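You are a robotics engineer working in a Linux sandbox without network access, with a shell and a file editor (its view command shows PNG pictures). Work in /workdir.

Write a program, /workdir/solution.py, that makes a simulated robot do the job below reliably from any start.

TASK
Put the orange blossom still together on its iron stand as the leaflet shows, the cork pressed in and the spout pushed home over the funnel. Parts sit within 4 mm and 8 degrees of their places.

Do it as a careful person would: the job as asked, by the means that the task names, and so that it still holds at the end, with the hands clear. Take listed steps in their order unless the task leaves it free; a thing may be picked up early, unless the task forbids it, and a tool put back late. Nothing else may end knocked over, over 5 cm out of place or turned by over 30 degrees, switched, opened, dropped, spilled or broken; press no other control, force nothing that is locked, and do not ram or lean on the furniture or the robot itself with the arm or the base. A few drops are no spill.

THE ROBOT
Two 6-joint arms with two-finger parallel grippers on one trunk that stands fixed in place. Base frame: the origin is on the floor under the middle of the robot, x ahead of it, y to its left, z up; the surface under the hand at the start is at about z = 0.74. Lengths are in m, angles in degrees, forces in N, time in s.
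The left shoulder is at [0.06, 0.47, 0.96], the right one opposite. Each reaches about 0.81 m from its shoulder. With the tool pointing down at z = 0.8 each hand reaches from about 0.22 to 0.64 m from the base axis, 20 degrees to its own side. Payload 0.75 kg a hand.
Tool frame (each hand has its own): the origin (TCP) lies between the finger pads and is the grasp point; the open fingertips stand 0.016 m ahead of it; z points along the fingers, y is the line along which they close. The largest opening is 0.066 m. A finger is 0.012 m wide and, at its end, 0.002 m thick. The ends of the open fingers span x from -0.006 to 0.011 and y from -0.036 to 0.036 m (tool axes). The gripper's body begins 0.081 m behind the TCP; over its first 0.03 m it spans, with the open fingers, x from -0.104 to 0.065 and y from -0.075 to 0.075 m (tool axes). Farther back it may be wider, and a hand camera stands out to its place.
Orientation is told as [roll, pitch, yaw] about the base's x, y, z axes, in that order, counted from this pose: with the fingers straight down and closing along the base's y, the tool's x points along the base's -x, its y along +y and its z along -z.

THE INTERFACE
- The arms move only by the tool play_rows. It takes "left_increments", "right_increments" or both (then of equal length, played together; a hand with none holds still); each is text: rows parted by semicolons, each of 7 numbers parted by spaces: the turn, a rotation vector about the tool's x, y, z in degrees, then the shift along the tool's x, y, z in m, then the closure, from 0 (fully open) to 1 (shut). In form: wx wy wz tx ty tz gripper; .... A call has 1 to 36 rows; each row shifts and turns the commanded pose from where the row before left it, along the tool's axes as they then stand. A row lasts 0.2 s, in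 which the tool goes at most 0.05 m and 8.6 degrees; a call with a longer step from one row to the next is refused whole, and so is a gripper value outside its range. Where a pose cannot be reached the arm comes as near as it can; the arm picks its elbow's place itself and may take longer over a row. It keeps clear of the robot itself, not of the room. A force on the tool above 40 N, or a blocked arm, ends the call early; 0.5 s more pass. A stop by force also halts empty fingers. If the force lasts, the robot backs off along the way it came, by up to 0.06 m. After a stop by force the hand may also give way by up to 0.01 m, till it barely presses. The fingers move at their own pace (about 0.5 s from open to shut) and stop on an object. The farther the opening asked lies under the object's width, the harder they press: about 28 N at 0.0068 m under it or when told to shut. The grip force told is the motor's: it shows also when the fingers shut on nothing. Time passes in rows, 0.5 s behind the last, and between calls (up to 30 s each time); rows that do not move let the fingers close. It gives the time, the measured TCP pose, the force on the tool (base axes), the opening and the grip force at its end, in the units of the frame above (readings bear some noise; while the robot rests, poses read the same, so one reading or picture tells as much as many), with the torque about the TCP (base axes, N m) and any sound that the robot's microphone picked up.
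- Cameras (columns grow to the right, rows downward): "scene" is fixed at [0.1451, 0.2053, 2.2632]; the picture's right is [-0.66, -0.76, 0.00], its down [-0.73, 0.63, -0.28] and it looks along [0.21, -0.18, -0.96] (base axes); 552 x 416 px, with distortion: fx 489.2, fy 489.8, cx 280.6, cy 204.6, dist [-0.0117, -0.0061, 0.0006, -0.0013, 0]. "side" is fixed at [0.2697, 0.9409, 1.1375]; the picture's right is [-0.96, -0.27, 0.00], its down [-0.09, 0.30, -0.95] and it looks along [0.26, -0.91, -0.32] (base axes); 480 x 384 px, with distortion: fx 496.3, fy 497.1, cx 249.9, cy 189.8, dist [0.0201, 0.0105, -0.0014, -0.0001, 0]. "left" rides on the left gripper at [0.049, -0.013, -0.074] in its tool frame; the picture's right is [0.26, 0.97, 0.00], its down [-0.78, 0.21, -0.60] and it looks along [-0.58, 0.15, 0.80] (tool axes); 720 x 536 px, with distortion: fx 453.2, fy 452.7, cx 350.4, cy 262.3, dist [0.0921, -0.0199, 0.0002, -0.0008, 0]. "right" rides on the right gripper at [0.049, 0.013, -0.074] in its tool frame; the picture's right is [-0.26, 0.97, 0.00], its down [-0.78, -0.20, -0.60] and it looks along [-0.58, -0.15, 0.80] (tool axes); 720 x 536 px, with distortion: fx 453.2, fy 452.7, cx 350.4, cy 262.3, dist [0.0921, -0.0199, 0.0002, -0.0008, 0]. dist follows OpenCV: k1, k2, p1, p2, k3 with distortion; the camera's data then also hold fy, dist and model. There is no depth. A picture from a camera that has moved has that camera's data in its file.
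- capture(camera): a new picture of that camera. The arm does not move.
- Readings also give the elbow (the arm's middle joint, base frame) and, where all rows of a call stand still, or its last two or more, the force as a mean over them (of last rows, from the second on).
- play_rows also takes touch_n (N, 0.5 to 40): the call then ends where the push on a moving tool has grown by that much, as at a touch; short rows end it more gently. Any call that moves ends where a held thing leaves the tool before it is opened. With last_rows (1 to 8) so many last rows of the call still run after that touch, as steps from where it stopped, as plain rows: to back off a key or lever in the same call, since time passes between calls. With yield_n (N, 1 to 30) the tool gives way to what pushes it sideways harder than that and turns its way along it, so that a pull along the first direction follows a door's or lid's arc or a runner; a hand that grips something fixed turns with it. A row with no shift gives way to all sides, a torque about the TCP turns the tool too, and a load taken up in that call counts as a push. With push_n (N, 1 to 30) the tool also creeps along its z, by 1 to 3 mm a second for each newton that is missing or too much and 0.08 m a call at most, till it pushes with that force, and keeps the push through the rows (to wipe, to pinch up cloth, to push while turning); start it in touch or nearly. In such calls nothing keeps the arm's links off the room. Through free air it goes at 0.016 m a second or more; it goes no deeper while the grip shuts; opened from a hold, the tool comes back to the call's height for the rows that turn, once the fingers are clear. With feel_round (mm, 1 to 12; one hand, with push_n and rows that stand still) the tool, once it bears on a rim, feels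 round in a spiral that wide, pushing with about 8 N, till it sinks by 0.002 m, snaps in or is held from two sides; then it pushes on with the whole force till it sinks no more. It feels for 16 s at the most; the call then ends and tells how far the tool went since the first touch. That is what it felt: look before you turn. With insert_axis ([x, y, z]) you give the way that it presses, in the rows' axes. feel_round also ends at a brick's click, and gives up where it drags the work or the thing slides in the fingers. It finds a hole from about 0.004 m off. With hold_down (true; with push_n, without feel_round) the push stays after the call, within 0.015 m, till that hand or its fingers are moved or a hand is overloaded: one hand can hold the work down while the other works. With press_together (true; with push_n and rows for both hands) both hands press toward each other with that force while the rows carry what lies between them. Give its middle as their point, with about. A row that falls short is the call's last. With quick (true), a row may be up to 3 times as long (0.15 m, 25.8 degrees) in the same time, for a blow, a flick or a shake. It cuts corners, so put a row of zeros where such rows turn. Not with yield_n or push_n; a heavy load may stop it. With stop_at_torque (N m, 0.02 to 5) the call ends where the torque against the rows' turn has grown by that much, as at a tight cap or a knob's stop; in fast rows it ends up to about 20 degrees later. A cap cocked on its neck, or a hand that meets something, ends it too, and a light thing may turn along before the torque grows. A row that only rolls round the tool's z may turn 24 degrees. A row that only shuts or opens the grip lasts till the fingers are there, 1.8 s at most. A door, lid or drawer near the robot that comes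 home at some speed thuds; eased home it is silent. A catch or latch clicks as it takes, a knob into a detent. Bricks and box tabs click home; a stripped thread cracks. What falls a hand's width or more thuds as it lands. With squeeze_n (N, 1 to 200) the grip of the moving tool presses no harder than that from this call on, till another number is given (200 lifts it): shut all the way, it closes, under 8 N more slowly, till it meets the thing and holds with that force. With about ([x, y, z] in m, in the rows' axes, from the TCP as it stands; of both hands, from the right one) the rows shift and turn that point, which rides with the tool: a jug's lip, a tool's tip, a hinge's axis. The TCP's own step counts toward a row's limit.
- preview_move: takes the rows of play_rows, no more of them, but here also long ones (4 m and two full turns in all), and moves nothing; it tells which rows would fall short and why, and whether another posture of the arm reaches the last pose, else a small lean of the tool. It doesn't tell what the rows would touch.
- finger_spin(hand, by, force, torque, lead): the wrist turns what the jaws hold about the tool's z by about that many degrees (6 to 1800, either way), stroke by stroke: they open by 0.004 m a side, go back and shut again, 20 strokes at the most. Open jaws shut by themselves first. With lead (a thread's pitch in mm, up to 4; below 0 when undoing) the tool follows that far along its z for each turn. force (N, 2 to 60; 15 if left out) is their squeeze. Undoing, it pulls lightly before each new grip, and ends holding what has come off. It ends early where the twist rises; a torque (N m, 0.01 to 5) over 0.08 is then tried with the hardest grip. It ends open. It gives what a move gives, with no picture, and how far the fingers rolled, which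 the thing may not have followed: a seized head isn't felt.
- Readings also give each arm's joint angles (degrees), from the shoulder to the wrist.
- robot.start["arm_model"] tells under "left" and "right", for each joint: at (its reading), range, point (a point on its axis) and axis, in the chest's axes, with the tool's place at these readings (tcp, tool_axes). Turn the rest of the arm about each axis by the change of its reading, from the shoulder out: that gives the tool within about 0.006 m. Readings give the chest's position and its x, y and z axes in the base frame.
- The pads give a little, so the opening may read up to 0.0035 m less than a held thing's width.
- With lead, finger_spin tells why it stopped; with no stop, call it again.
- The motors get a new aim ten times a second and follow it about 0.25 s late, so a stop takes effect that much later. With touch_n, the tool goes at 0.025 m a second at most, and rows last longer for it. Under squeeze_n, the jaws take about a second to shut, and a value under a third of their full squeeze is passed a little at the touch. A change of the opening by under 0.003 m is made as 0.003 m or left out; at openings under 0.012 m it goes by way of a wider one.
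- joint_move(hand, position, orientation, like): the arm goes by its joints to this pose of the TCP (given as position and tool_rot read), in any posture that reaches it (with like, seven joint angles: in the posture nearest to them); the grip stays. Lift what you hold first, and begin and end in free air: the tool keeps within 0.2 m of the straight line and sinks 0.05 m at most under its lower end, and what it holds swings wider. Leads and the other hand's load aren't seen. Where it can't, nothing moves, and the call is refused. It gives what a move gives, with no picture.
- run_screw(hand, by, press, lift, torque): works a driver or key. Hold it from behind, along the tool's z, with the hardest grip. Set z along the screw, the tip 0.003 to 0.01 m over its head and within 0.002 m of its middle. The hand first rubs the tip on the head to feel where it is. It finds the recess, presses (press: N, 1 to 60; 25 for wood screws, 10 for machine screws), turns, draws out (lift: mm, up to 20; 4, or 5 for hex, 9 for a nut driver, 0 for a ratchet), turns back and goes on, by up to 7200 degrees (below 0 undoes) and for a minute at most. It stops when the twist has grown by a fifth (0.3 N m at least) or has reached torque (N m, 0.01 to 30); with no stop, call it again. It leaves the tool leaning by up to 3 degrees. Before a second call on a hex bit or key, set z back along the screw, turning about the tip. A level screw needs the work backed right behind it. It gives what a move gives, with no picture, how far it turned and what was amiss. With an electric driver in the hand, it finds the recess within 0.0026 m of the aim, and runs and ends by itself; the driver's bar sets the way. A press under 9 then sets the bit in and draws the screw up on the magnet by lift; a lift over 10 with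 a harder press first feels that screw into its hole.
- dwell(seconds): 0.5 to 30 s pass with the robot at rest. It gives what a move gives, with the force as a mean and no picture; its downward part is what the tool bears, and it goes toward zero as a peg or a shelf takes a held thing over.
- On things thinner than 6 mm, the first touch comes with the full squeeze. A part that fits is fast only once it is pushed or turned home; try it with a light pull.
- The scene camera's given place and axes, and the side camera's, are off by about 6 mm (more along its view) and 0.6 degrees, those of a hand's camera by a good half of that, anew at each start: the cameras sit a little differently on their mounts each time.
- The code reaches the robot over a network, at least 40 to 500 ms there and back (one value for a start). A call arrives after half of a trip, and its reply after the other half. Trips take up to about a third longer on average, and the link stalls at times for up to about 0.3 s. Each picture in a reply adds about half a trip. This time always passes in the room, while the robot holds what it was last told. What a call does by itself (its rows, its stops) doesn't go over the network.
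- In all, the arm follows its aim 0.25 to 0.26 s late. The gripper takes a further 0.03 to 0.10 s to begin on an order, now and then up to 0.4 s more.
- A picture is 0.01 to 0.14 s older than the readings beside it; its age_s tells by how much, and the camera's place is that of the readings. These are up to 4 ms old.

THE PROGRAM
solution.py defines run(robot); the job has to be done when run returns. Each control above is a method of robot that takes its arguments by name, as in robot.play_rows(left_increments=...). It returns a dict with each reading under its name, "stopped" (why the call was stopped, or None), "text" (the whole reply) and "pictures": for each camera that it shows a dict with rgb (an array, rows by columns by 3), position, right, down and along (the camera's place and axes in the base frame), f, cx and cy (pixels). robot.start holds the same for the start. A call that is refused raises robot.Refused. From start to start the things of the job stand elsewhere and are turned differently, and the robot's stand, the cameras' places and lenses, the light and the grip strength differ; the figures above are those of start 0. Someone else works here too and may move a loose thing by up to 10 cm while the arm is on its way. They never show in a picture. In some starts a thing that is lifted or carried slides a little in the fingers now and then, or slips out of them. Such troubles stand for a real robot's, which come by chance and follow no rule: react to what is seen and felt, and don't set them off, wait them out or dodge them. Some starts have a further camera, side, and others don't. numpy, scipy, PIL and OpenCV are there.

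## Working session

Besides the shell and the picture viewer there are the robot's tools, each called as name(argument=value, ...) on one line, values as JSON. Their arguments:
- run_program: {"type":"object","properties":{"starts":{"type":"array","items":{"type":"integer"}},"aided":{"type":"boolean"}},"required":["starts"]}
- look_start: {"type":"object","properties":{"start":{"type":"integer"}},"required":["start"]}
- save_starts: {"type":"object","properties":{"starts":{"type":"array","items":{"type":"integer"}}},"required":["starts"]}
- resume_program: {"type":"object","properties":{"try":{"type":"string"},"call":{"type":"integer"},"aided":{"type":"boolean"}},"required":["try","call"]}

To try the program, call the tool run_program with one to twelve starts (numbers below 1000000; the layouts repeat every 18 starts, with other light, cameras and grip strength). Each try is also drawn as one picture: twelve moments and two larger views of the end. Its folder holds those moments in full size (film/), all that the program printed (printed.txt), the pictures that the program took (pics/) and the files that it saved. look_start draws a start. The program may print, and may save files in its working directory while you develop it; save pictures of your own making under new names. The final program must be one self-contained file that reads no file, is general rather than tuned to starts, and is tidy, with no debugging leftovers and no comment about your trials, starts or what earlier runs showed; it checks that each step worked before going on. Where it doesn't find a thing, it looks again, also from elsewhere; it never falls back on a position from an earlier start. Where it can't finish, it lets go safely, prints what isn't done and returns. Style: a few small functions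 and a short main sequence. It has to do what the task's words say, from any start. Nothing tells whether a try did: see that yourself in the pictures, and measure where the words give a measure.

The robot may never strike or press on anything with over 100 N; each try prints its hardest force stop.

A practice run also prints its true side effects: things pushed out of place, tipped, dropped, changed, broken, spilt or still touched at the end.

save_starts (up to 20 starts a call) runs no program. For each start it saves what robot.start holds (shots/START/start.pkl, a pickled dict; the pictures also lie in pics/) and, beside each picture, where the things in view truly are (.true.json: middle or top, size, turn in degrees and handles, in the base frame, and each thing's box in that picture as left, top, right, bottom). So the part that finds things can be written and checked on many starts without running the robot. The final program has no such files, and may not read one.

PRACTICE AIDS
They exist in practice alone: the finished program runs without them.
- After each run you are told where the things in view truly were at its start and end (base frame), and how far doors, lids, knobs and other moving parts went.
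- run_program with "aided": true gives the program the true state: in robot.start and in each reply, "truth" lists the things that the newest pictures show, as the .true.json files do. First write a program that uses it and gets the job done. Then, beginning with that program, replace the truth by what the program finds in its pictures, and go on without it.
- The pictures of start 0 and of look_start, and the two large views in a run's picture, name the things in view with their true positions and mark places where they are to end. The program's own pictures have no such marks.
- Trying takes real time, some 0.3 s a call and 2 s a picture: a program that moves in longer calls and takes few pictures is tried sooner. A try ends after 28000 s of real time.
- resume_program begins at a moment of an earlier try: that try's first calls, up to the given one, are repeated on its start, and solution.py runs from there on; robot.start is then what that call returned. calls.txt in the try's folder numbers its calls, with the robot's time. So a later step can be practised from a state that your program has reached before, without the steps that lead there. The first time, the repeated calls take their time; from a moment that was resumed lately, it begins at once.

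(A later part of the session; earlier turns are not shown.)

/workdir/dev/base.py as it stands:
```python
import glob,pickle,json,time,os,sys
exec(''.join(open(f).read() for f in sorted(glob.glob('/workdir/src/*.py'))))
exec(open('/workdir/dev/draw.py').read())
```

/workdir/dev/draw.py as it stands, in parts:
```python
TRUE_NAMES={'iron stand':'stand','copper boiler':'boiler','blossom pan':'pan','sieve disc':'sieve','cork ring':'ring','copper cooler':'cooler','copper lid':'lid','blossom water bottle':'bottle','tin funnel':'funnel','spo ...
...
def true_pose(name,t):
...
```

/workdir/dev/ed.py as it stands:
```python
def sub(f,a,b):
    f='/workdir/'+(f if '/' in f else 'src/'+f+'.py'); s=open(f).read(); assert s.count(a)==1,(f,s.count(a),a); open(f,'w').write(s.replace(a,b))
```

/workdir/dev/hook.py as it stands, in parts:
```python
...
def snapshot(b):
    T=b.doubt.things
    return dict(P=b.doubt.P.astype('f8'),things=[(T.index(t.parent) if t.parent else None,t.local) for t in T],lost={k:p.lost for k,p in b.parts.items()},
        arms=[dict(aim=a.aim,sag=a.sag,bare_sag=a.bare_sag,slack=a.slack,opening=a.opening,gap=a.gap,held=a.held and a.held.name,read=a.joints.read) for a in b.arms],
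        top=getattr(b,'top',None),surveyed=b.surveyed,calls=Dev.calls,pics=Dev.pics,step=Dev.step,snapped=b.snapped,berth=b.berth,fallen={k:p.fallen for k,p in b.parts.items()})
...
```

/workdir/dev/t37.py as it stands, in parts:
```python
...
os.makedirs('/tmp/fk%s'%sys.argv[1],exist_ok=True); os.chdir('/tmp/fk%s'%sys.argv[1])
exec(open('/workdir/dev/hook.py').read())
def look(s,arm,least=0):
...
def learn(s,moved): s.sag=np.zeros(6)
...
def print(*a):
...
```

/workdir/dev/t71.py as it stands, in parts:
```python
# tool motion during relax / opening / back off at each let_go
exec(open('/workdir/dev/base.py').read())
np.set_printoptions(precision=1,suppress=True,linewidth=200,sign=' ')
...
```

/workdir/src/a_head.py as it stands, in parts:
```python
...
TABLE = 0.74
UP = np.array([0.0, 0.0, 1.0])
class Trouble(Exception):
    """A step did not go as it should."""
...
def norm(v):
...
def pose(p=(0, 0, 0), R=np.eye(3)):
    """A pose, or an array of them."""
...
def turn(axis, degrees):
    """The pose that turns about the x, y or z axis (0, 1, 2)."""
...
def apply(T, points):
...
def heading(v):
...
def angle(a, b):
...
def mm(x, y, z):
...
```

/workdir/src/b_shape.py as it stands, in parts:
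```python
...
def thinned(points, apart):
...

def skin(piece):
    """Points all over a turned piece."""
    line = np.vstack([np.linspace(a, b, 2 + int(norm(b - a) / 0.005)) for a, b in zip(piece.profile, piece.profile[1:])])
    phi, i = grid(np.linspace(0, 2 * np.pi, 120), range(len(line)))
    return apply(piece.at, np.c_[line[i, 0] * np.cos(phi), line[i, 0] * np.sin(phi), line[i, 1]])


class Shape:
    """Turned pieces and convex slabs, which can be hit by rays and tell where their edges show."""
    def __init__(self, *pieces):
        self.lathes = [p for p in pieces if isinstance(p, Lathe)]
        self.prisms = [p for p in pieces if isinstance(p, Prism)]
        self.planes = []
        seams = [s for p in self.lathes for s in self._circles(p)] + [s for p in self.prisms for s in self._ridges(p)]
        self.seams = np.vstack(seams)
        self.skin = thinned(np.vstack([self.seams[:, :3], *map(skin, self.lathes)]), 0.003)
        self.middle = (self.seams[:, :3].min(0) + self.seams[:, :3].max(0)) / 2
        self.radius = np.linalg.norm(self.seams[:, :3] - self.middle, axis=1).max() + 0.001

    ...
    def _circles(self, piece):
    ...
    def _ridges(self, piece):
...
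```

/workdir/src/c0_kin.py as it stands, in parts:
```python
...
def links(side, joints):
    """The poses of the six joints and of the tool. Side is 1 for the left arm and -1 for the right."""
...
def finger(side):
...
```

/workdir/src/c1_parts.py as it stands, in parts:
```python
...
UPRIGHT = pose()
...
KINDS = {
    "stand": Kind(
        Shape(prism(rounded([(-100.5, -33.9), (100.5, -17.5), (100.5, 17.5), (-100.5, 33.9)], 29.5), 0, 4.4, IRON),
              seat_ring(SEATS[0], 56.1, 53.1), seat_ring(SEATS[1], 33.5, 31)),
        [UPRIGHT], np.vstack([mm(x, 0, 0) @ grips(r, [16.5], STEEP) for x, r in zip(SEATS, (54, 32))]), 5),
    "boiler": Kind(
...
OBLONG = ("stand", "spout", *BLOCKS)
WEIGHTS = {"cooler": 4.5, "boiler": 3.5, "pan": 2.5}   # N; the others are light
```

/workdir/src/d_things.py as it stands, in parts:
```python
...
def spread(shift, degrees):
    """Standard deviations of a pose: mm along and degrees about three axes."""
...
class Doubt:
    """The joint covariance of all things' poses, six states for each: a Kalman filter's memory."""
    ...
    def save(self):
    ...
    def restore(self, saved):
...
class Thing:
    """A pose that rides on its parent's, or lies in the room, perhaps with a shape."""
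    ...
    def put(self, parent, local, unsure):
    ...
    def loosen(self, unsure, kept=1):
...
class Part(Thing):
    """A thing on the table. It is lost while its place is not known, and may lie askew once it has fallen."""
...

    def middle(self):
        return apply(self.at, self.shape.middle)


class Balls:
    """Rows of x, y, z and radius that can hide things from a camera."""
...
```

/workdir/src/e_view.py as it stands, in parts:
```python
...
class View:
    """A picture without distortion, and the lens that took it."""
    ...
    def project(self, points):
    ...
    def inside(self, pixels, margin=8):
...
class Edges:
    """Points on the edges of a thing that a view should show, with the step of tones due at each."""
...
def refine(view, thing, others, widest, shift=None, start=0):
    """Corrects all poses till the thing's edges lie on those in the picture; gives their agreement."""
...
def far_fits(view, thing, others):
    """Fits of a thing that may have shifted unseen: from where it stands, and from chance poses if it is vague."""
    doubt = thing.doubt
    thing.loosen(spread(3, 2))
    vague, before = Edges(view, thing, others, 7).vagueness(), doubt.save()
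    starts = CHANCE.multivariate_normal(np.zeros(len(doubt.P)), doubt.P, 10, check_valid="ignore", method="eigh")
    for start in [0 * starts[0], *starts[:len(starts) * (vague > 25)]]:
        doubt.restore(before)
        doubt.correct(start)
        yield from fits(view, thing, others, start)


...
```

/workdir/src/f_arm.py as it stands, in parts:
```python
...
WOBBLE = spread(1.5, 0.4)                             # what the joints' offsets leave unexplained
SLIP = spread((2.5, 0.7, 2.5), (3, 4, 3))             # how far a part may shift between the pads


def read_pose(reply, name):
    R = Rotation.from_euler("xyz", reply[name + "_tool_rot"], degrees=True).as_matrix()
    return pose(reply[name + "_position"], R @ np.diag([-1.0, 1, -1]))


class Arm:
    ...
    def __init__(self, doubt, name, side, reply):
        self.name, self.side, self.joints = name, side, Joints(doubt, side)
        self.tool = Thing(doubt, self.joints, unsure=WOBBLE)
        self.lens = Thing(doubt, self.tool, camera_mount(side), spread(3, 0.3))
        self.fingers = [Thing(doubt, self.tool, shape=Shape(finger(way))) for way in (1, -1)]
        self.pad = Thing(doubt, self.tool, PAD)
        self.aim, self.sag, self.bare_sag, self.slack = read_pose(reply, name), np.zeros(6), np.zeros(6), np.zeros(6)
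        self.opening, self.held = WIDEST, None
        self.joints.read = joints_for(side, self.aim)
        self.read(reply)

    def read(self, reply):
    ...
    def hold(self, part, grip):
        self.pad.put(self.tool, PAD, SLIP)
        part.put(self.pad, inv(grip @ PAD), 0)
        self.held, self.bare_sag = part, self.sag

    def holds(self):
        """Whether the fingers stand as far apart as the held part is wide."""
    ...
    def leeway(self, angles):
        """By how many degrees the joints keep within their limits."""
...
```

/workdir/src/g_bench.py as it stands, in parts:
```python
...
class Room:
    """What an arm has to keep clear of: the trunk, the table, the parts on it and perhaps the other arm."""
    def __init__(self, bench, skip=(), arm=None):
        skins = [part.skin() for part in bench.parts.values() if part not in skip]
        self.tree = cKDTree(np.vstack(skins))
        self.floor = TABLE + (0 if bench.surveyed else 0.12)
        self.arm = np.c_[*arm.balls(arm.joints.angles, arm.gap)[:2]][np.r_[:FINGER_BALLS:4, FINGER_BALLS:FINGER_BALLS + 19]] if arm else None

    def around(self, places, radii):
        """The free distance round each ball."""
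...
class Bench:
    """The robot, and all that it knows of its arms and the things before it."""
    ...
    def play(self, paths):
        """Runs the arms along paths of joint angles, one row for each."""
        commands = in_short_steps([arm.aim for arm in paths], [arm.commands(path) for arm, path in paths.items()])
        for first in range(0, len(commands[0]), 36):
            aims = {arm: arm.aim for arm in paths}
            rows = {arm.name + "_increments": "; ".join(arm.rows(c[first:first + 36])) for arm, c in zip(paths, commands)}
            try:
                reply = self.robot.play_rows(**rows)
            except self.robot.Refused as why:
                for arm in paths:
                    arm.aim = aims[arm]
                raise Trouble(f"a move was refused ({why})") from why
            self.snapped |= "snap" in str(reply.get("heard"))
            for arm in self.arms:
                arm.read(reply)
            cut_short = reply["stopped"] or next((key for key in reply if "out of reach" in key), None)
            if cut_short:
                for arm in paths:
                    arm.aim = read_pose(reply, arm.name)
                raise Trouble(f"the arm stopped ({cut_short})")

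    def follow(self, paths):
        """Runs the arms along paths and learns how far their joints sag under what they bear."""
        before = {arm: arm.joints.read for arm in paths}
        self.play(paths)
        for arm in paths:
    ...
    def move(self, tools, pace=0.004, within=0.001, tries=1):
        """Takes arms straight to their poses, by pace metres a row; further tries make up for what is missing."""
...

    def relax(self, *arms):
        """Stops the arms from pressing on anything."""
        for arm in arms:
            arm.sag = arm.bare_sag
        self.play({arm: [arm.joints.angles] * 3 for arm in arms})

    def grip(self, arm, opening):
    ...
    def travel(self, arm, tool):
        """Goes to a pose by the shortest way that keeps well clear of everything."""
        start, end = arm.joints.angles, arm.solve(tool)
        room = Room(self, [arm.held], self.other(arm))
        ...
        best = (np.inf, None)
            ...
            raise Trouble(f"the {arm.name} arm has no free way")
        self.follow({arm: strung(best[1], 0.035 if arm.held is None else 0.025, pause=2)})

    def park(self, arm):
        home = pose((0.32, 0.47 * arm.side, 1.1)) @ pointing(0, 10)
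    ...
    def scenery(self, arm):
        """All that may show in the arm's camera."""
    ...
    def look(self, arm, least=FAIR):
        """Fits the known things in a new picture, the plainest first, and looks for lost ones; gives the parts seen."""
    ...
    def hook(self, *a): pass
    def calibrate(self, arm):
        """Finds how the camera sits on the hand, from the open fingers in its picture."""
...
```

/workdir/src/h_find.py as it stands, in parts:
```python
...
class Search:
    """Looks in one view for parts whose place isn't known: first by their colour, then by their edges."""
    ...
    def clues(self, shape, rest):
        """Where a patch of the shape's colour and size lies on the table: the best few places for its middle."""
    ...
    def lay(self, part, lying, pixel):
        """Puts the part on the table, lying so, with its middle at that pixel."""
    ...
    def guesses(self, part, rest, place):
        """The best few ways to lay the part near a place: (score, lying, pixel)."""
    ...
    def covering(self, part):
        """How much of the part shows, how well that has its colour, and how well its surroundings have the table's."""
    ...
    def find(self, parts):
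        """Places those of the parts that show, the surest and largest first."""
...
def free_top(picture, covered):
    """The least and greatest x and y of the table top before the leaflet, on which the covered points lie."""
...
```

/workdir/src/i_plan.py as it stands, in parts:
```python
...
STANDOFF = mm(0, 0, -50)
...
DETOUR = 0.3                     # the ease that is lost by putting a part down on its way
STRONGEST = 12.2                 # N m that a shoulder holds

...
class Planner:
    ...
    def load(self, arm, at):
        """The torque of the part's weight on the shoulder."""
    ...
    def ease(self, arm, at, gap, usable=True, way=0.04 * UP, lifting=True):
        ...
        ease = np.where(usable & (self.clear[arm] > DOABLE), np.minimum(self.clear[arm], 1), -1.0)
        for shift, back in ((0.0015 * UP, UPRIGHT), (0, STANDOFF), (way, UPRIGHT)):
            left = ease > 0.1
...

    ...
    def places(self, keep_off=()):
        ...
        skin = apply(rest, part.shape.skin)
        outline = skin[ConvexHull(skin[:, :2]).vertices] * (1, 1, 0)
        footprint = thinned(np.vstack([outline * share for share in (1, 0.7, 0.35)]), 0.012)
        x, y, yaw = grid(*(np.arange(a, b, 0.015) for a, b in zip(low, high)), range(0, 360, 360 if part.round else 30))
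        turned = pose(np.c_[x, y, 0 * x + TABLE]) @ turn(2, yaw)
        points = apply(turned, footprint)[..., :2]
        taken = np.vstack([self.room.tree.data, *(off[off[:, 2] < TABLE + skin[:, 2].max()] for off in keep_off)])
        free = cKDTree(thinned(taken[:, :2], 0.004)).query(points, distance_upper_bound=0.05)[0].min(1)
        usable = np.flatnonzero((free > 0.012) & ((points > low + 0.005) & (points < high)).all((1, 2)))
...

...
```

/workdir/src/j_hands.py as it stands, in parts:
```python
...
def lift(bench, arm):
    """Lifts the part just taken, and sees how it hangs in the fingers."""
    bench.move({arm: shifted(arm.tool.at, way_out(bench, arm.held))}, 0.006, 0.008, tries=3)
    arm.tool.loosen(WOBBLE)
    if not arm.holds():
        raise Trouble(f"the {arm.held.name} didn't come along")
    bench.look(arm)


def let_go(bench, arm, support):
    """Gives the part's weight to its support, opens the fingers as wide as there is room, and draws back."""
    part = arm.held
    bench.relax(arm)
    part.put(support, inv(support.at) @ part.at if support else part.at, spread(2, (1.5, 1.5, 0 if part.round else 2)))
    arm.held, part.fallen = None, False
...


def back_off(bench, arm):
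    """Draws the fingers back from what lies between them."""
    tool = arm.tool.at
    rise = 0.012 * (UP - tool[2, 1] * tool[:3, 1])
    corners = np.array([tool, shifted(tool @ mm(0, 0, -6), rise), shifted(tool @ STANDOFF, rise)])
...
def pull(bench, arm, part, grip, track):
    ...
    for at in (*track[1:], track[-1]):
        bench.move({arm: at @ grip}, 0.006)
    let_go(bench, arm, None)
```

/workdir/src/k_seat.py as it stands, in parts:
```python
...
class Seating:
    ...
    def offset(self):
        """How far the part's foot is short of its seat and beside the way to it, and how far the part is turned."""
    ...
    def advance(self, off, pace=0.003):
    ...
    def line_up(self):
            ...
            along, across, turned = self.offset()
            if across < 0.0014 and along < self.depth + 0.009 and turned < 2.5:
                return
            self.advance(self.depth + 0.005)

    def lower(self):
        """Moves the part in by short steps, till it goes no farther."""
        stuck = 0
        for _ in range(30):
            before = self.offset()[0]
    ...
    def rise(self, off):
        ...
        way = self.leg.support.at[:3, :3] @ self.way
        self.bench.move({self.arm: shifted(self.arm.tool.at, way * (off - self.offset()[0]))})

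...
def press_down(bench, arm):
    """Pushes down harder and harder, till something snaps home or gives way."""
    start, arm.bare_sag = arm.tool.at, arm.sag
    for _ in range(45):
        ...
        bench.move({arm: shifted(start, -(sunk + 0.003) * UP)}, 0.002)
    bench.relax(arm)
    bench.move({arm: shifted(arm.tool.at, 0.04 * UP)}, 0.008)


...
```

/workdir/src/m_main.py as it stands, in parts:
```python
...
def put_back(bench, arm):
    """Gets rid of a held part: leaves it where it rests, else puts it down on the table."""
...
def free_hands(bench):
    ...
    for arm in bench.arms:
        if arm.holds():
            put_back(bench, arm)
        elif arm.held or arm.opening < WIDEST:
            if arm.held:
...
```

```bash
cd /workdir && cp -r src /tmp/src_b23 && cat > /tmp/e1.py <<'E'
import sys; sys.path.insert(0,'/workdir/dev')
from ed import sub
# filled skins
sub('b_shape','''def skin(piece):
    """Points all over a turned piece."""
''','''def filled(outline, steps):
    """An outline and ever smaller copies of it, which cover what lies inside."""
    middle = outline.mean(0)
    return np.vstack([middle + share * (outline - middle) for share in np.arange(1, steps + 1) / steps])


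def skin(piece):
    """Points all over a turned piece."""
''')
sub('b_shape','''        seams = [s for p in self.lathes for s in self._circles(p)] + [s for p in self.prisms for s in self._ridges(p)]
        self.seams = np.vstack(seams)
        self.skin = thinned(np.vstack([self.seams[:, :3], *map(skin, self.lathes)]), 0.003)
''','''        ridges = [np.vstack(list(self._ridges(p))) for p in self.prisms]
        self.seams = np.vstack([s for p in self.lathes for s in self._circles(p)] + ridges)
        faces = [filled(s[s[:, 2] > s[:, 2].max() - 1e-4, :3], 6) for s in ridges]
        self.skin = thinned(np.vstack([self.seams[:, :3], *map(skin, self.lathes), *faces]), 0.003)
''')
sub('g_bench','''        skins = [part.skin() for part in bench.parts.values() if part not in skip]
        self.tree = cKDTree(np.vstack(skins))
''','''        self.skins = [part.skin() for part in bench.parts.values() if part not in skip]
        self.tree = cKDTree(np.vstack(self.skins))
''')
sub('i_plan','''        outline = skin[ConvexHull(skin[:, :2]).vertices] * (1, 1, 0)
        footprint = thinned(np.vstack([outline * share for share in (1, 0.7, 0.35)]), 0.012)
''','''        footprint = thinned(filled(skin[ConvexHull(skin[:, :2]).vertices] * (1, 1, 0), 3), 0.012)
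''')
sub('i_plan','''        taken = np.vstack([self.room.tree.data, *(off[off[:, 2] < TABLE + skin[:, 2].max()] for off in keep_off)])
''','''        taken = np.vstack([filled(other, 4) for other in self.room.skins]
                          + [off[off[:, 2] < TABLE + skin[:, 2].max()] for off in keep_off])
''')
sub('i_plan','''((0.0015 * UP, UPRIGHT), (0, STANDOFF), (way, UPRIGHT))''','''((0.0015 * UP, UPRIGHT), (0, STANDOFF), (way, UPRIGHT), (0, mm(0, 0, -20)))''')
# strength
sub('i_plan','STRONGEST = 12.2                 # N m that a shoulder holds','STRONGEST = 11.1                 # N m with which a shoulder still moves up')
sub('c1_parts','"boiler": 3.5, "pan": 2.5','"boiler": 2.5, "pan": 2.2')
# sag in free air, release, stops
sub('f_arm','''SLIP = spread((2.5, 0.7, 2.5), (3, 4, 3))             # how far a part may shift between the pads
''','''SLIP = spread((2.5, 0.7, 2.5), (3, 4, 3))             # how far a part may shift between the pads
DOWNWARD = np.diag([-1.0, 1, -1])                     # the tool's axes at zero roll, pitch and yaw
''')
sub('f_arm','R @ np.diag([-1.0, 1, -1]))','R @ DOWNWARD)')
sub('f_arm','self.aim, self.sag, self.bare_sag, self.slack','self.aim, self.sag, self.free_sag, self.slack')
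sub('f_arm','        self.held, self.bare_sag = part, self.sag\n','        self.held = part\n')
sub('g_bench','''                for arm in paths:
                    arm.aim = read_pose(reply, arm.name)
                raise Trouble(f"the arm stopped ({cut_short})")
''','''                for arm in paths:
                    self.regain(arm)
                raise Trouble(f"the arm stopped ({cut_short})")

    def regain(self, arm):
        """Tells an arm outright to rest where it is, since a stop leaves its command unknown."""
        arm.sag = arm.free_sag
        angles = arm.joints.read + arm.sag
        arm.aim = links(arm.side, angles)[6]
        turned = Rotation.from_matrix(arm.aim[:3, :3] @ DOWNWARD).as_euler("xyz", degrees=True)
        try:
            arm.read(self.robot.joint_move(hand=arm.name, position=arm.aim[:3, 3].tolist(), orientation=turned.tolist(),
                                           like=np.insert(angles, 2, 0).tolist()))
        except self.robot.Refused:
            arm.aim = links(arm.side, arm.joints.read)[6]
''')
sub('g_bench','''    def relax(self, *arms):
        """Stops the arms from pressing on anything."""
        for arm in arms:
            arm.sag = arm.bare_sag
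        self.play({arm: [arm.joints.angles] * 3 for arm in arms})
''','''    def relax(self, arm):
        """Stops an arm from pressing on anything: it is commanded as it last was in free air."""
        arm.sag = arm.free_sag
        self.play({arm: [arm.joints.angles] * 3})
''')
sub('g_bench','''0.025, pause=2)})
''','''0.025, pause=2)})
        arm.free_sag = arm.sag
''')
sub('j_hands','''    arm.tool.loosen(WOBBLE)
    if not arm.holds():
        raise Trouble(f"the {arm.held.name} didn't come along")
''','''    arm.free_sag = arm.sag
    arm.tool.loosen(WOBBLE)
    if not arm.holds():
        raise Trouble(f"the {arm.held.name} didn't come along")
''')
sub('j_hands','''    """Gives the part's weight to its support, opens the fingers as wide as there is room, and draws back."""
    part = arm.held
    bench.relax(arm)
''','''    """Leaves the part to its support: opens the fingers as wide as there is room, and draws back."""
    part = arm.held
''')
sub('j_hands','''    tool = arm.tool.at
    rise = 0.012''','''    arm.learn(np.zeros(6))
    tool = arm.tool.at
    rise = 0.012''')
sub('j_hands','''        bench.move({arm: at @ grip}, 0.006)
    let_go''','''        bench.move({arm: at @ grip}, 0.006)
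    bench.relax(arm)
    let_go''')
sub('k_seat','''        stuck = 0
        for _ in range(30):''','''        stuck = 0
        for _ in range(30):''')
sub('k_seat','''            if across < 0.0014 and along < self.depth + 0.009 and turned < 2.5:
                return
            self.advance(self.depth + 0.005)
''','''            if across < 0.0014 and along < self.depth + 0.009 and turned < 2.5:
                break
            self.advance(self.depth + 0.005)
        self.arm.free_sag = self.arm.sag
''')
sub('k_seat','''way * (off - self.offset()[0]))})''','''way * (off - self.offset()[0]))}, within=0.003, tries=2)''')
sub('k_seat','start, arm.bare_sag = arm.tool.at, arm.sag','start, arm.free_sag = arm.tool.at, arm.sag')
sub('m_main','''        bench.relax(arm)
        lift(bench, arm)
        set_down''','''        if Room(bench, [part]).around(part.skin(), 0).min() < 0.01:
            lift(bench, arm)
        set_down''')
sub('m_main','''        if arm.holds():
            put_back(bench, arm)''','''        if arm.holds():
            bench.relax(arm)
            put_back(bench, arm)''')
# healing
sub('d_things','''    def middle(self):
''','''    def leeway(self):
        """How far it may shift unseen: anyhow if it is held or has fallen, else only sideways."""
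        steady = not self.fallen and (self.parent is None or isinstance(self.parent, Part))
        return spread((3, 3, 0), (0, 0, 2)) if steady else spread(3, 2)

    def middle(self):
''')
sub('e_view','    thing.loosen(spread(3, 2))\n','    thing.loosen(thing.leeway())\n')
for f in('dev/hook.py',):
    s=open('/workdir/'+f).read().replace('bare_sag','free_sag'); open('/workdir/'+f,'w').write(s)
E
python3 /tmp/e1.py && grep -n "bare_sag" -r src dev | head; cat dev/draw.py; ls dev
```

```text
dev/e1.py:65:            arm.sag = arm.bare_sag
TRUE_NAMES={'iron stand':'stand','copper boiler':'boiler','blossom pan':'pan','sieve disc':'sieve','cork ring':'ring','copper cooler':'cooler','copper lid':'lid','blossom water bottle':'bottle','tin funnel':'funnel','spout pipe':'spout','cork stopper':'cork','stopper block':'cork block','funnel block':'funnel block'}
CENTRES={'stand':(0,0,8.4),'boiler':(0,0,50),'pan':(0,0,36.5),'sieve':(0,0,15.5),'ring':(0,0,5),'cooler':(5,0,52.5),'lid':(0,0,25),'bottle':(0,0,52),'funnel':(0,0,23),'spout':(43,0,-10),'cork':(0,0,13.5),'cork block':(0,0,9),'funnel block':(0,0,11)}
def true_pose(name,t):
    c=np.array(t['centre']); Y=turn(2,t['yaw'])
    R=Y@turn(0,90) if name=='spout' else turn(0,180) if name=='cork' else turn(2,180)@turn(1,62) if t['tilt']>30 else Y
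    return pose(c)@R@inv(mm(*CENTRES[name]))
def overlay(view,things,others,scale=1,rot=True):
    im=np.clip(255*(view.rgb/255)**0.75,0,255).astype(np.uint8)[:,:,::-1].copy()
    if scale!=1: im=cv2.resize(im,None,fx=scale,fy=scale,interpolation=cv2.INTER_CUBIC)
    for t in things:
        try: e=Edges(view,t,others,6/scale)
        except Exception: continue
        if not e.length: continue
        tr=e.pulls(*e.search(3),1.2)[1]
        for p,g in zip(e.pixels()[0],tr):
            cv2.circle(im,tuple(np.round(((p+.5)*scale-.5)*16).astype(int)),14,(0,255,0) if g>0.4 else (255,0,255),-1,cv2.LINE_AA,4)
    return im[::-1,::-1].copy() if rot else im
def label(im,t,row=0):
    cv2.putText(im,t,(3,14+15*row),0,0.45,(0,0,0),3); cv2.putText(im,t,(3,14+15*row),0,0.45,(0,255,255),1); return im
def sheet(fn,ims,cols):
    H=max(i.shape[0] for i in ims); W=max(i.shape[1] for i in ims)
    ims=[cv2.copyMakeBorder(i,0,H-i.shape[0],0,W-i.shape[1],0) for i in ims]
    while len(ims)%cols: ims.append(np.zeros_like(ims[0]))
    cv2.imwrite(fn,np.vstack([np.hstack(ims[r:r+cols]) for r in range(0,len(ims),cols)]))
balls.py
base.py
base0.py
calib.py
draw.py
e1.py
ed.py
fake.py
fs.py
hook.py
jm.py
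kin0.py
lg.sh
lib0.py
mo.py
models0.py
pads.py
plot.py
replay.py
series.py
t1.py
t10.py
t11.py
t12.py
t13.py
t2.py
t20.py
t21.py
t22.py
t23.py
t24.py
t25.py
t26.py
t27.py
t28.py
t29.py
t3.py
t30.py
t31.py
t32.py
t33.py
t34.py
t35.py
t36.py
t37.py
t4.py
t40.py
t41.py
t42.py
t43.py
t44.py
t45.py
t46.py
t47.py
t48.py
t5.py
t50.py
t51.py
t52.py
t53.py
t54.py
t6.py
t60.py
t61.py
t62.py
t63.py
t64.py
t65.py
t66.py
t67.py
t68.py
t7.py
t70.py
t71.py
t8.py
t9.py
tr.py
vis.py
x1.py
x2.py
x3.py
x4.py
x5.py
x6.py
x7.py
x8.py
xlib.py
```

```bash
cd /workdir && sed -i 's/def leeway(self):/def freedom(self):/' src/d_things.py && sed -i 's/thing.loosen(thing.leeway())/thing.loosen(thing.freedom())/' src/e_view.py && cat > dev/still.py <<'E'
# a view, its scenery and parts from one recorded look
_tapes={}
def looks(run):
    if run not in _tapes: _tapes[run]={t[1]:t for t in pickle.load(open('/workdir/runs/%s/tape.pkl'%run,'rb')) if t[0]=='look'}
    return _tapes[run]
def truth_at(run,call):
    T={}
    for c,t in looks(run).items():
        if c<=call: T.update(t[11])
    return T
def still(run,call,lost):
    t=looks(run)[call]; d=Doubt(); lens=Thing(d,local=t[3],unsure=spread(2,0.3))
    view=View(dict(t[7],rgb=cv2.imread('/workdir/runs/%s/r%04d.png'%(run,call))[:,:,::-1]),lens)
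    parts={k:Part(d,k) for k in KINDS}
    for k,at in t[4].items():
        if k not in lost: parts[k].put(None,at,spread(1,0.3)); parts[k].lost=False
    fingers=[Thing(d,local=at,shape=Shape(finger(w))) for at,w in zip(t[5],(1,-1,1,-1))]
    return view,parts,[*(p for p in parts.values() if not p.lost),*fingers,Balls(t[6])]
E
cat > dev/t72.py <<'E'
exec(open('/workdir/dev/base.py').read()); exec(open('/workdir/dev/still.py').read())
np.set_printoptions(precision=1,suppress=True,linewidth=200)
run,name=sys.argv[1:3]
for call in map(int,sys.argv[3:]):
    view,parts,sc=still(run,call,[name]); S=Search(view,sc); p=parts[name]; T=truth_at(run,call)[name]; print('call',call,'true',T['centre'],T['yaw'],T['tilt'],'px',view.project(np.array(T['centre'])))
    for rare,rest in enumerate(p.kind.rests):
        for place in S.clues(p.shape,rest):
            out=[]
            for g,lying,px in S.guesses(p,rest,place):
                before=p.doubt.save(); S.lay(p,lying,px); sc0=refine(view,p,sc,7); cov=S.covering(p); out.append('g%.2f s%.2f shown %.2f col %.2f bare %.2f d%.0f'%(g,sc0,*cov,1000*norm(p.middle()-T['centre']))); p.doubt.restore(before)
            print(' ',rare,'clue off',1000*(place-T['centre'])[:2],' | '.join(out) if norm(place-T['centre'])<0.04 else '')
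E
python3 dev/t72.py 023_start41 funnel 9 16 58 60;python3 dev/t72.py 023_start41 spout 9 16 58; python3 dev/t72.py 023_start41 cork 14 56
```

```text
call 9 true [0.298, -0.058, 0.756] -57.0 62 px [223.6  80.8]
  0 clue off [310. 130.] 
  0 clue off [ 550. -406.] 
  0 clue off [ 390. -146.] 
  1 clue off [314. 130.] 
  1 clue off [ 554. -418.] 
  1 clue off [394. 102.] 
call 16 true [0.298, -0.058, 0.756] -57.0 62 px [341.7  33.4]
  0 clue off [598. 342.] 
  0 clue off [414. 270.] 
  0 clue off [374. 338.] 
  1 clue off [598. 334.] 
  1 clue off [418. 278.] 
  1 clue off [378. 342.] 
call 58 true [0.298, -0.058, 0.756] -57.0 62 px [490.4 305.7]
  0 clue off [  14. -202.] 
  0 clue off [410. 238.] 
  0 clue off [398.  94.] 
  1 clue off [  14. -202.] 
  1 clue off [402. 106.] 
  1 clue off [410. 250.] 
call 60 true [0.298, -0.058, 0.756] -57.0 62 px [342.7  32.9]
  0 clue off [370. 338.] 
  0 clue off [410. 270.] 
  0 clue off [370. -66.] 
  1 clue off [598. 334.] 
  1 clue off [378. 346.] 
  1 clue off [414. 278.] 
call 9 true [0.306, 0.094, 0.748] -94.0 90 px [408.7  41.2]
  0 clue off [ -74. -286.] 
  0 clue off [ -62. -238.] 
  0 clue off [ 418. -146.] 
  1 clue off [ -74. -286.] 
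  1 clue off [ -62. -238.] 
  1 clue off [ 418. -146.] 
call 16 true [0.306, 0.094, 0.748] -94.0 90 px [511.3  90.8]
  0 clue off [ 450. -134.] 
  0 clue off [490.  38.] 
  0 clue off [-30.  -2.] g0.39 s0.29 shown 1.00 col 0.29 bare 0.64 d18 | g0.33 s0.34 shown 1.00 col 0.42 bare 0.82 d16
  1 clue off [ 450. -134.] 
  1 clue off [490.  38.] 
  1 clue off [-30.  -2.] g0.53 s0.60 shown 1.00 col 0.53 bare 0.83 d19
call 58 true [0.306, 0.094, 0.748] -94.0 90 px [496.2 397.4]
  0 clue off [446.  70.] 
  0 clue off [14. -6.] g0.78 s0.80 shown 1.00 col 0.54 bare 0.80 d4 | g0.58 s0.80 shown 1.00 col 0.54 bare 0.80 d4 | g0.41 s0.80 shown 1.00 col 0.54 bare 0.80 d5
  0 clue off [ -58. -230.] 
  1 clue off [446.  70.] 
  1 clue off [14. -6.] g0.54 s0.53 shown 1.00 col 0.42 bare 0.74 d6 | g0.46 s0.44 shown 1.00 col 0.40 bare 0.68 d4 | g0.37 s0.28 shown 1.00 col 0.17 bare 0.81 d47
  1 clue off [ -58. -230.] 
call 14 true [0.293, -0.32, 0.753] -123.0 180 px [390.5  13. ]
  0 clue off [-5.  4.] g0.91 s0.84 shown 0.46 col 0.71 bare 0.60 d5
  0 clue off [-93. 176.] 
  0 clue off [563. 388.] 
  1 clue off [-1.  4.] g0.78 s0.61 shown 0.39 col 0.66 bare 0.67 d9 | g0.75 s0.70 shown 0.36 col 0.67 bare 0.63 d8 | g0.72 s0.52 shown 0.35 col 0.66 bare 0.56 d6
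  1 clue off [-93. 172.] 
  1 clue off [431. 164.] 
call 56 true [0.293, -0.32, 0.753] -123.0 180 px [575.4  37.6]
  0 clue off [-5.  0.] g0.94 s0.86 shown 1.00 col 0.60 bare 0.79 d5
  0 clue off [ 571. -164.] 
  0 clue off [435. 176.] 
  1 clue off [-1. -4.] g0.73 s0.64 shown 1.00 col 0.53 bare 0.80 d6 | g0.72 s0.61 shown 1.00 col 0.54 bare 0.81 d5 | g0.71 s0.55 shown 1.00 col 0.52 bare 0.86 d9
  1 clue off [ 571. -168.] 
  1 clue off [439. 180.] 
```

```bash
cd /workdir && ls shots | sort -n | tr '\n' ' ' && cat > dev/t73.py <<'E'
exec(open('/workdir/dev/base.py').read())
for n in sorted(map(int,os.listdir('/workdir/shots'))):
    T={TRUE_NAMES[t['name']]:t for f in glob.glob(f'/workdir/shots/{n}/pics/*.true.json') for t in json.load(open(f))['things'] if t['name'] in TRUE_NAMES}
    r=pickle.load(open(f'/workdir/shots/{n}/start.pkl','rb'))
    c=np.vstack([apply(true_pose(k,t),KINDS[k].shape.skin) for k,t in T.items()]); top=free_top(r['pictures']['scene'],c)
    print(n,' '.join('%s %d,%d t%d'%(k[:4]+k[-1],*(1000*np.array(T[k]['centre'][:2])),T[k]['tilt']) for k in('funnel','funnel block','cork','spout','bottle') if k in T),'| x',*['%.2f'%f([t['centre'][0] for t in T.values()]) for f in(min,max)],'y',*['%.2f'%f([t['centre'][1] for t in T.values()]) for f in(min,max)],'top',np.round(np.r_[top],2))
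E
python3 dev/t73.py | head -38
```

```text
0 1 2 3 4 5 6 7 8 9 10 11 12 13 14 15 16 17 0 funnl 433,28 t0 funnk 395,-165 t0 corkk 483,-261 t180 spout 424,-60 t90 botte 437,-405 t0 | x 0.39 0.66 y -0.60 0.44 top [ 0.34 -0.74  0.72  0.59]
1 funnl 464,-386 t0 funnk 395,-165 t0 corkk 589,-257 t180 spout 487,-70 t90 botte 474,-261 t0 | x 0.39 0.79 y -0.56 0.39 top [ 0.33 -0.74  0.71  0.56]
2 funnl 443,-247 t0 funnk 345,-215 t0 corkk 384,-168 t180 spout 413,-48 t90 botte 619,-386 t0 | x 0.34 0.68 y -0.56 0.37 top [ 0.29 -0.74  0.71  0.53]
3 funnl 585,-287 t0 funnk 395,-165 t0 corkk 524,-372 t180 spout 394,-64 t90 botte 372,-349 t0 | x 0.37 0.77 y -0.51 0.41 top [ 0.34 -0.72  0.77  0.6 ]
4 funnl 493,-256 t0 funnk 395,-165 t0 corkk 436,-382 t180 spout 408,-45 t90 botte 500,-359 t0 | x 0.37 0.72 y -0.54 0.36 top [ 0.31 -0.74  0.74  0.58]
5 funnl 298,-58 t62 funnk 345,-65 t0 corkk 293,-320 t180 spout 306,94 t90 botte 418,-250 t0 | x 0.29 0.66 y -0.42 0.47 top [ 0.27 -0.64  0.68  0.68]
6 funnl 367,-233 t0 funnk 395,-65 t0 corkk 339,-7 t180 spout 399,77 t90 botte 472,-233 t0 | x 0.34 0.72 y -0.41 0.54 top [ 0.33 -0.63  0.71  0.68]
7 funnl 512,-190 t0 funnk 345,-15 t0 corkk 420,-168 t180 spout 327,124 t90 botte 471,-274 t0 | x 0.33 0.71 y -0.45 0.53 top [ 0.29 -0.6   0.69  0.73]
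8 funnl 472,-19 t0 funnk 395,-65 t0 corkk 362,-262 t180 spout 408,84 t90 botte 492,-261 t0 | x 0.36 0.66 y -0.49 0.44 top [ 0.34 -0.65  0.77  0.66]
9 funnl 606,-142 t0 funnk 345,-15 t0 corkk 394,-43 t180 spout 394,105 t90 botte 470,-162 t0 | x 0.34 0.65 y -0.36 0.57 top [ 0.29 -0.61  0.69  0.72]
10 funnl 414,-147 t0 funnk 345,-15 t0 corkk 318,-184 t180 spout 335,85 t90 botte 339,-291 t0 | x 0.32 0.65 y -0.40 0.59 top [ 0.3  -0.59  0.7   0.73]
11 funnl 388,150 t0 funnk 395,-65 t0 corkk 321,-56 t180 spout 395,27 t90 botte 486,-239 t0 | x 0.32 0.70 y -0.42 0.48 top [ 0.31 -0.64  0.72  0.68]
12 funnl 360,-203 t62 funnk 410,-197 t0 corkk 450,-8 t180 spout 325,-45 t90 botte 450,-289 t0 | x 0.33 0.64 y -0.58 0.32 top [ 0.29 -0.74  0.68  0.54]
13 funnl 412,-43 t0 funnk 345,-15 t0 corkk 525,-81 t180 spout 344,95 t90 botte 397,-180 t0 | x 0.34 0.66 y -0.37 0.58 top [ 0.3  -0.59  0.68  0.73]
14 funnl 461,-107 t0 funnk 461,-107 t0 corkk 450,53 t180 spout 381,-78 t90 botte 472,-349 t0 | x 0.38 0.69 y -0.53 0.37 top [ 0.34 -0.74  0.78  0.59]
15 funnl 490,-281 t0 funnk 345,-115 t0 corkk 278,-218 t180 spout 346,-6 t90 botte 341,-318 t0 | x 0.28 0.67 y -0.47 0.37 top [ 0.27 -0.68  0.66  0.59]
16 funnl 440,-248 t0 funnk 345,-215 t0 corkk 362,-382 t180 spout 324,-92 t90 botte 514,-311 t0 | x 0.32 0.62 y -0.52 0.33 top [ 0.29 -0.74  0.7   0.55]
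17 funnl 654,-138 t0 funnk 345,-115 t0 corkk 344,-318 t180 spout 329,-27 t90 botte 498,-262 t0 | x 0.32 0.69 y -0.46 0.44 top [ 0.27 -0.67  0.72  0.64]
```

```bash
cd /workdir && grep -l "Search(" dev/*.py; ls runs | head -40 | tr '\n' ' '; cat dev/t30.py | head -40; python3 - <<'E'
import cv2,numpy as np
ims=[]
for c,(x,y) in ((9,(224,81)),(16,(342,40)),(58,(490,305)),(14,(560,250))):
    im=cv2.imread('/workdir/runs/023_start41/r%04d.png'%c); im=cv2.copyMakeBorder(im,80,80,80,80,0)[y:y+160,x:x+160]
    ims.append(cv2.resize(im[::-1,::-1],None,fx=2,fy=2,interpolation=cv2.INTER_CUBIC))
cv2.imwrite('/workdir/v/m.png',np.hstack(ims))
E
```

```text
dev/t22.py
dev/t72.py
002_start1 003_start8 004_start8 005_start8 006_start8 007_start26 007_start8 008_start10 008_start14 008_start5 008_start9 009_start13 009_start6 010_start1 010_start4 011_start1 012_start18 012_start19 012_start20 012_start21 012_start22 012_start23 012_start24 012_start25 012_start26 013_start27 013_start28 013_start29 013_start30 013_start31 013_start32 013_start33 013_start34 013_start35 014_start17 015_start13 015_start17 016_start17 017_start17 018_start11 exec(open('/workdir/dev/base.py').read()); exec(open('/workdir/dev/fake.py').read())
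b=known(17)
for p in b.parts.values(): p.put(None,shifted(p.at,(0,0,-1)),0)
around,height,tilt,way,spin=grid(range(0,360,10),[15,19,23],range(30,151,15),(90,),(0,180))
for x,y in ((0.47,0.0),(0.5,0.0),(0.5,0.04),(0.5,-0.04),(0.53,0)):
  for yaw in (70,90,110,130):
    b.parts['stand'].put(None,pose((x,y,TABLE))@turn(2,yaw)@mm(60,0,0),0)
    for n in ORDER[:5]: p=b.parts[n]; p.put(b.parts[p.kind.support],p.kind.seat,0)
    p=b.parts['cork']; p.put(None,pose((0.42,-0.3,TABLE))@p.kind.rests[0],0); pl=Planner(b,p); s=pl.seating(); a=b.arms[1]
    out=' '.join('%d:%.1f/%.1f'%(t,*(max(0,s[a][(tilt==t)&(spin==k)].max()) for k in(0,180))) for t in range(30,151,15))
    # brace
    c=b.parts['cooler']; room=Room(b,[c]); az,tl,sp=grid((-30,-15,0,15,30),(45,60,75,90),(0,180))
    G=c.at@turn(2,az)@mm(-57,0,34)@pointing(0,tl,sp)@mm(0,0,-16); e=ease_of(a,G,WIDEST,room)
    print(x,y,yaw,out,'| brace',' '.join('%d:%.1f'%(t,max(0,e[(az==0)&(tl==t)].max())) for t in(45,60,75,90)))
for a in b.arms: print(' '.join('%d:%.1f/%.1f'%(t,*(max(0,pl.taking[a][(tilt==t)&(spin==k)].max()) for k in(0,180))) for t in range(30,151,15)))
p.put(None,pose((0.42,-0.3,TABLE))@p.kind.rests[1],0); pl=Planner(b,p); a=b.arms[1]
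print('lying',' '.join('%d:%.1f/%.1f'%(t,*(max(0,pl.taking[a][(tilt==t)&(spin==k)].max()) for k in(0,180))) for t in range(30,151,15)))
```

View /workdir/v/m.png

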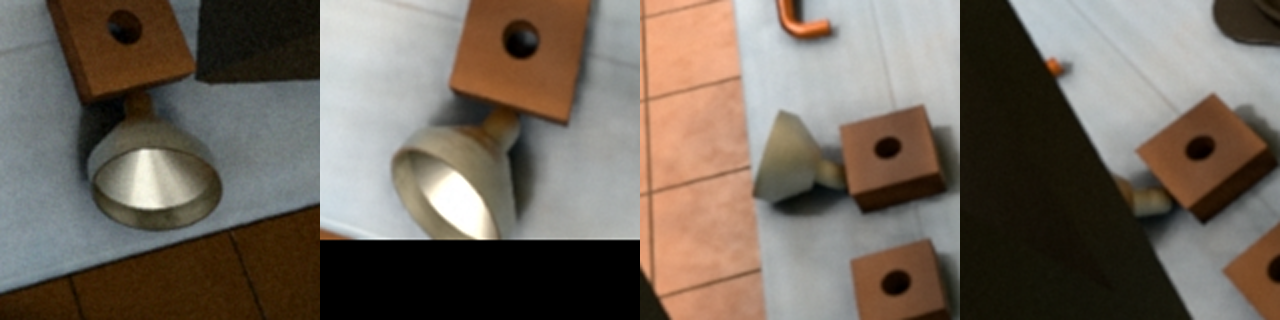

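```bash
cd /workdir && cat dev/t22.py; ls runs | tr '\n' ' '; ls runs/012_start23 runs/013_start30 | head -40 | tr '\n' ' '; cat runs/013_start30/calls.txt | cut -c1-100 | head -30
```

```text
exec(open('/workdir/dev/base.py').read()); exec(open('/workdir/dev/replay.py').read())
np.set_printoptions(precision=2,suppress=True,linewidth=150)
ST=[]
def stats(self,part,*a): ST.append((part.name,norm((part.middle()-apply(true_pose(part.name,truth[part.name]),part.shape.middle)))<0.03,*a))
Search.stats=stats
for n in map(int,sys.argv[1:]):
    start,log,truth=survey_log(n); r=Tape(start); b=Bench(r); t0=time.time(); ims=[]; first={}
    for i,(f,k,d) in enumerate(log):
        if f=='play_rows':
            for a in b.arms: a.read(d)
        else:
            a=b.arms[k['camera']=='right']; r.pic=d
            if i<2: b.calibrate(a)
            v=b.look(a)
            for p,(sc,sh) in v.scores.items():
                if isinstance(p,Part) and sc<0.45 and sh>0.6: p.lost=True
            lost=[p for p in b.parts.values() if p.lost]
            Search(v,b.scenery(a)).find(lost)
            for p in lost:
                if not p.lost: first[p.name]=(len(ims),round(Edges(v,p,b.scenery(a)).agreement(),2))
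            im=overlay(v,b.scenery(a)[:-1],b.scenery(a)); label(im,' '.join(p.name for p in lost if not p.lost)); ims.append(cv2.resize(im,None,fx=.62,fy=.62,interpolation=cv2.INTER_AREA))
    sheet(f'v/s{n}.png',ims,4)
    E={k:(p.middle()-apply(true_pose(k,truth[k]),p.shape.middle))*1000 for k,p in b.parts.items() if not p.lost}; m=np.median(list(E.values()),0)
    Y={k:wrap(heading(b.parts[k].at[:3,0])-truth[k]['yaw']) for k in('stand','cooler','spout') if k in E}
    print(n,'%.0fs'%(time.time()-t0),'off',m,'lost',[k for k,p in b.parts.items() if p.lost],'BAD',{k:(first[k],round(norm(e-m))) for k,e in E.items() if norm(e-m)>10},{k:round(y) for k,y in Y.items() if abs(y)>3},'min',min((s,k) for k,(i,s) in first.items()),flush=True)
pickle.dump(ST,open(f'v/st{sys.argv[1]}.pkl','wb'))
002_start1 003_start8 004_start8 005_start8 006_start8 007_start26 007_start8 008_start10 008_start14 008_start5 008_start9 009_start13 009_start6 010_start1 010_start4 011_start1 012_start18 012_start19 012_start20 012_start21 012_start22 012_start23 012_start24 012_start25 012_start26 013_start27 013_start28 013_start29 013_start30 013_start31 013_start32 013_start33 013_start34 013_start35 014_start17 015_start13 015_start17 016_start17 017_start17 018_start11 018_start13 018_start15 018_start3 018_start7 018_start8 019_start13 020_start13 021_start13 022_start13 023_start36 023_start37 023_start38 023_start39 023_start40 023_start41 023_start42 023_start43 023_start44 023_start45 023_start46 023_start47 024_start36 runs/012_start23: calls.txt film film.png log.pkl pics printed.txt solution.py  runs/013_start30: calls.txt film film.png log.pkl pics printed.txt solution.py 1 0.1 s capture
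2 0.7 s capture
3 5.2 s play_rows
4 9.0 s play_rows
5 12.0 s play_rows
6 12.2 s capture
7 16.3 s play_rows
8 16.6 s capture
9 20.5 s play_rows
10 20.8 s capture
11 25.6 s play_rows
12 29.0 s play_rows
13 29.3 s capture
14 33.4 s play_rows
15 33.6 s capture
16 37.5 s play_rows
17 37.7 s capture
18 42.6 s play_rows
```

```bash
cd /workdir && grep -n "def survey_log" -A12 -r dev/*.py | head -30; python3 - <<'E'
import pickle
L=pickle.load(open('/workdir/runs/012_start23/log.pkl','rb')); print(type(L),len(L))
for x in L[:4] if isinstance(L,list) else L: 
    print(type(x), [type(y) for y in x] if isinstance(x,tuple) else '', str(x)[:200])
print(sum(1 for x in L if isinstance(x,tuple) and x[0]=='capture'))
E
```

```text
<class 'tuple'> 2
<class 'dict'>  {'stopped': None, 'text': 'clock: 0.0\nleft_position: [0.2685, 0.1099, 1.0735]\nleft_tool_rot: [0.6, 0.2, 0.0]\nleft_contact_force: [0.5, -0.4, -0.3]\nleft_torque: [0.02, -0.01, 0.0]\nleft_finger_gap:
<class 'list'>  [('capture', {'camera': 'left'}, {'stopped': None, 'text': 'taken', 'taken': '', 'pictures': {'left': {'position': array([0.2199, 0.0979, 1.1468]), 'right': array([-0.2582,  0.966 ,  0.0108]), 'down':
0
```

```bash
cd /workdir && cat > dev/t74.py <<'E'
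# builds stills (picture, lens pose, things at their fitted true poses) from the survey logs
exec(open('/workdir/dev/base.py').read())
Bench.hook=lambda *a:None
for n in map(int,sys.argv[1:]):
    start,log=pickle.load(open(glob.glob('/workdir/runs/01[23]_start%d/log.pkl'%n)[0],'rb'))
    T={TRUE_NAMES[t['name']]:t for f in glob.glob(f'/workdir/shots/{n%18}/pics/*.true.json') for t in json.load(open(f))['things'] if t['name'] in TRUE_NAMES}
    class R: pass
    r=R(); r.start=start; b=Bench(r); out=[]
    for k,t in T.items(): p=b.parts[k]; p.put(None,true_pose(k,t),spread(1,1)); p.lost=False
    if T['funnel']['tilt']>30:
        f=b.parts['funnel']; away=heading(np.array(T['funnel']['centre'])-T['funnel block']['centre'])
        R0=turn(2,away)@turn(1,62); f.put(None,pose(T['funnel']['centre'])@R0@mm(0,0,-23),spread(3,(2,2,15)))
    for i,(f,k,d) in enumerate(log):
        if f=='play_rows':
            for a in b.arms: a.read(d)
        else:
            a=b.arms[k['camera']=='right']; r.capture=lambda camera,d=d:d
            if i<2: s=b.calibrate(a); print(n,'cal %.2f'%s,end=' '); continue
            seen=b.look(a); sc=b.scenery(a)
            for p in b.parts.values(): p.lost=False
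            if len(seen)>1: out.append((d['pictures'][a.name],a.lens.at,{k:p.at for k,p in b.parts.items()},[j.at for x in b.arms for j in x.fingers],sc[-1].balls))
    pickle.dump(out,open('/tmp/stills_%d.pkl'%n,'wb')); print(len(out),flush=True)
E
(python3 dev/t74.py 18 19 20 21 22 23 24 25 26 & python3 dev/t74.py 27 28 29 30 31 32 33 34 35; wait) 2>&1 | tail -22
```

```text
27 cal 0.57 27 cal 0.76 5
18 cal 0.78 18 cal 0.83 6
28 cal 0.70 28 cal 0.75 6
19 cal 0.72 19 cal 0.86 6
29 cal 0.66 29 cal 0.80 6
20 cal 0.76 20 cal 0.60 5
30 cal 0.73 30 cal 0.62 5
21 cal 0.68 21 cal 0.80 6
31 cal 0.74 31 cal 0.76 6
22 cal 0.66 22 cal 0.76 6
32 cal 0.71 32 cal 0.77 6
33 cal 0.73 33 cal 0.74 6
34 cal 0.60 34 cal 0.83 5
23 cal 0.63 23 cal 0.71 5
35 cal 0.68 35 cal 0.63 6
24 cal 0.69 24 cal 0.79 6
25 cal 0.62 25 cal 0.80 5
26 cal 0.76 26 cal 0.86 6
```

```bash
cd /workdir && cat >> dev/still.py <<'E'
def build(pic,lens,at,fingers,balls,lost):
    d=Doubt(); view=View(pic,Thing(d,local=lens,unsure=spread(2,0.3))); parts={k:Part(d,k) for k in KINDS}
    for k,T in at.items():
        if k not in lost: parts[k].put(None,T,spread(1,0.3)); parts[k].lost=False
    return view,parts,[*(p for p in parts.values() if not p.lost),*[Thing(d,local=T,shape=Shape(finger(w))) for T,w in zip(fingers,(1,-1,1,-1))],Balls(balls)]
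def stills():
    for n in range(18,36):
        for i,s in enumerate(pickle.load(open('/tmp/stills_%d.pkl'%n,'rb'))): yield '%d.%d'%(n%18,i),s
    L=looks('023_start41'); at=dict(L[60][4]); T=truth_at('023_start41',60)
    off=at['funnel block'][:3,3]+(0,0,.011)-T['funnel block']['centre']
    at['funnel']=pose(off+T['funnel']['centre'])@turn(2,172)@turn(1,62)@mm(0,0,-23)
    for c in sorted(L)[:30]:
        t=L[c]; yield '41.%d'%c,(dict(t[7],rgb=cv2.imread('/workdir/runs/023_start41/r%04d.png'%c)[:,:,::-1]),t[3],{**at,**t[4]},t[5],t[6])
E
cat > dev/t75.py <<'E'
# recall of the finder: t75.py half names...
exec(open('/workdir/dev/base.py').read()); exec(open('/workdir/dev/still.py').read())
names=sys.argv[2:]; res={k:[0,0,[],[]] for k in names}; t0=time.time()
for j,(tag,s) in enumerate(stills()):
    if j%2!=int(sys.argv[1]): continue
    view,parts,sc=build(*s,names); S=Search(view,sc); vis={}
    for k in names:
        p=parts[k]; keep=p.local; p.local=s[2][k]; px=view.project(p.middle())
        vis[k]=view.inside(px,5) and S.covering(p)[0]>0.9 and Edges(view,p,sc).length>60; p.local=keep
    S.find([parts[k] for k in names])
    for k in names:
        p=parts[k]; good=not p.lost and norm(p.middle()-apply(s[2][k],p.shape.middle))<0.02 and angle(p.at[:3,2],s[2][k][:3,2])<30
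        res[k][0]+=bool(vis[k] and good); res[k][1]+=bool(vis[k])
        if vis[k] and not good: res[k][2].append(tag)
        if not p.lost and not good: res[k][3].append(tag)
for k,r in res.items(): print(k,'%d/%d'%(r[0],r[1]),'missed',*r[2],'FALSE',*r[3])
print('%.0fs'%(time.time()-t0))
E
cat > dev/two.sh <<'E'
#!/bin/bash
f=$1; shift; export OMP_NUM_THREADS=1 OPENBLAS_NUM_THREADS=1
python3 dev/$f.py 0 "$@" >/tmp/o0 2>&1 & python3 dev/$f.py 1 "$@" >/tmp/o1 2>&1; wait; cat /tmp/o0 /tmp/o1
E
chmod +x dev/two.sh; dev/two.sh t75 funnel cork spout bottle
```

```text
funnel 7/10 missed 10.4 14.5 41.9 FALSE 10.4
cork 13/13 missed FALSE
spout 10/12 missed 41.9 41.60 FALSE
bottle 10/10 missed FALSE
158s
funnel 12/13 missed 41.58 FALSE
cork 10/10 missed FALSE
spout 6/8 missed 41.16 41.53 FALSE
bottle 9/9 missed FALSE
153s
```

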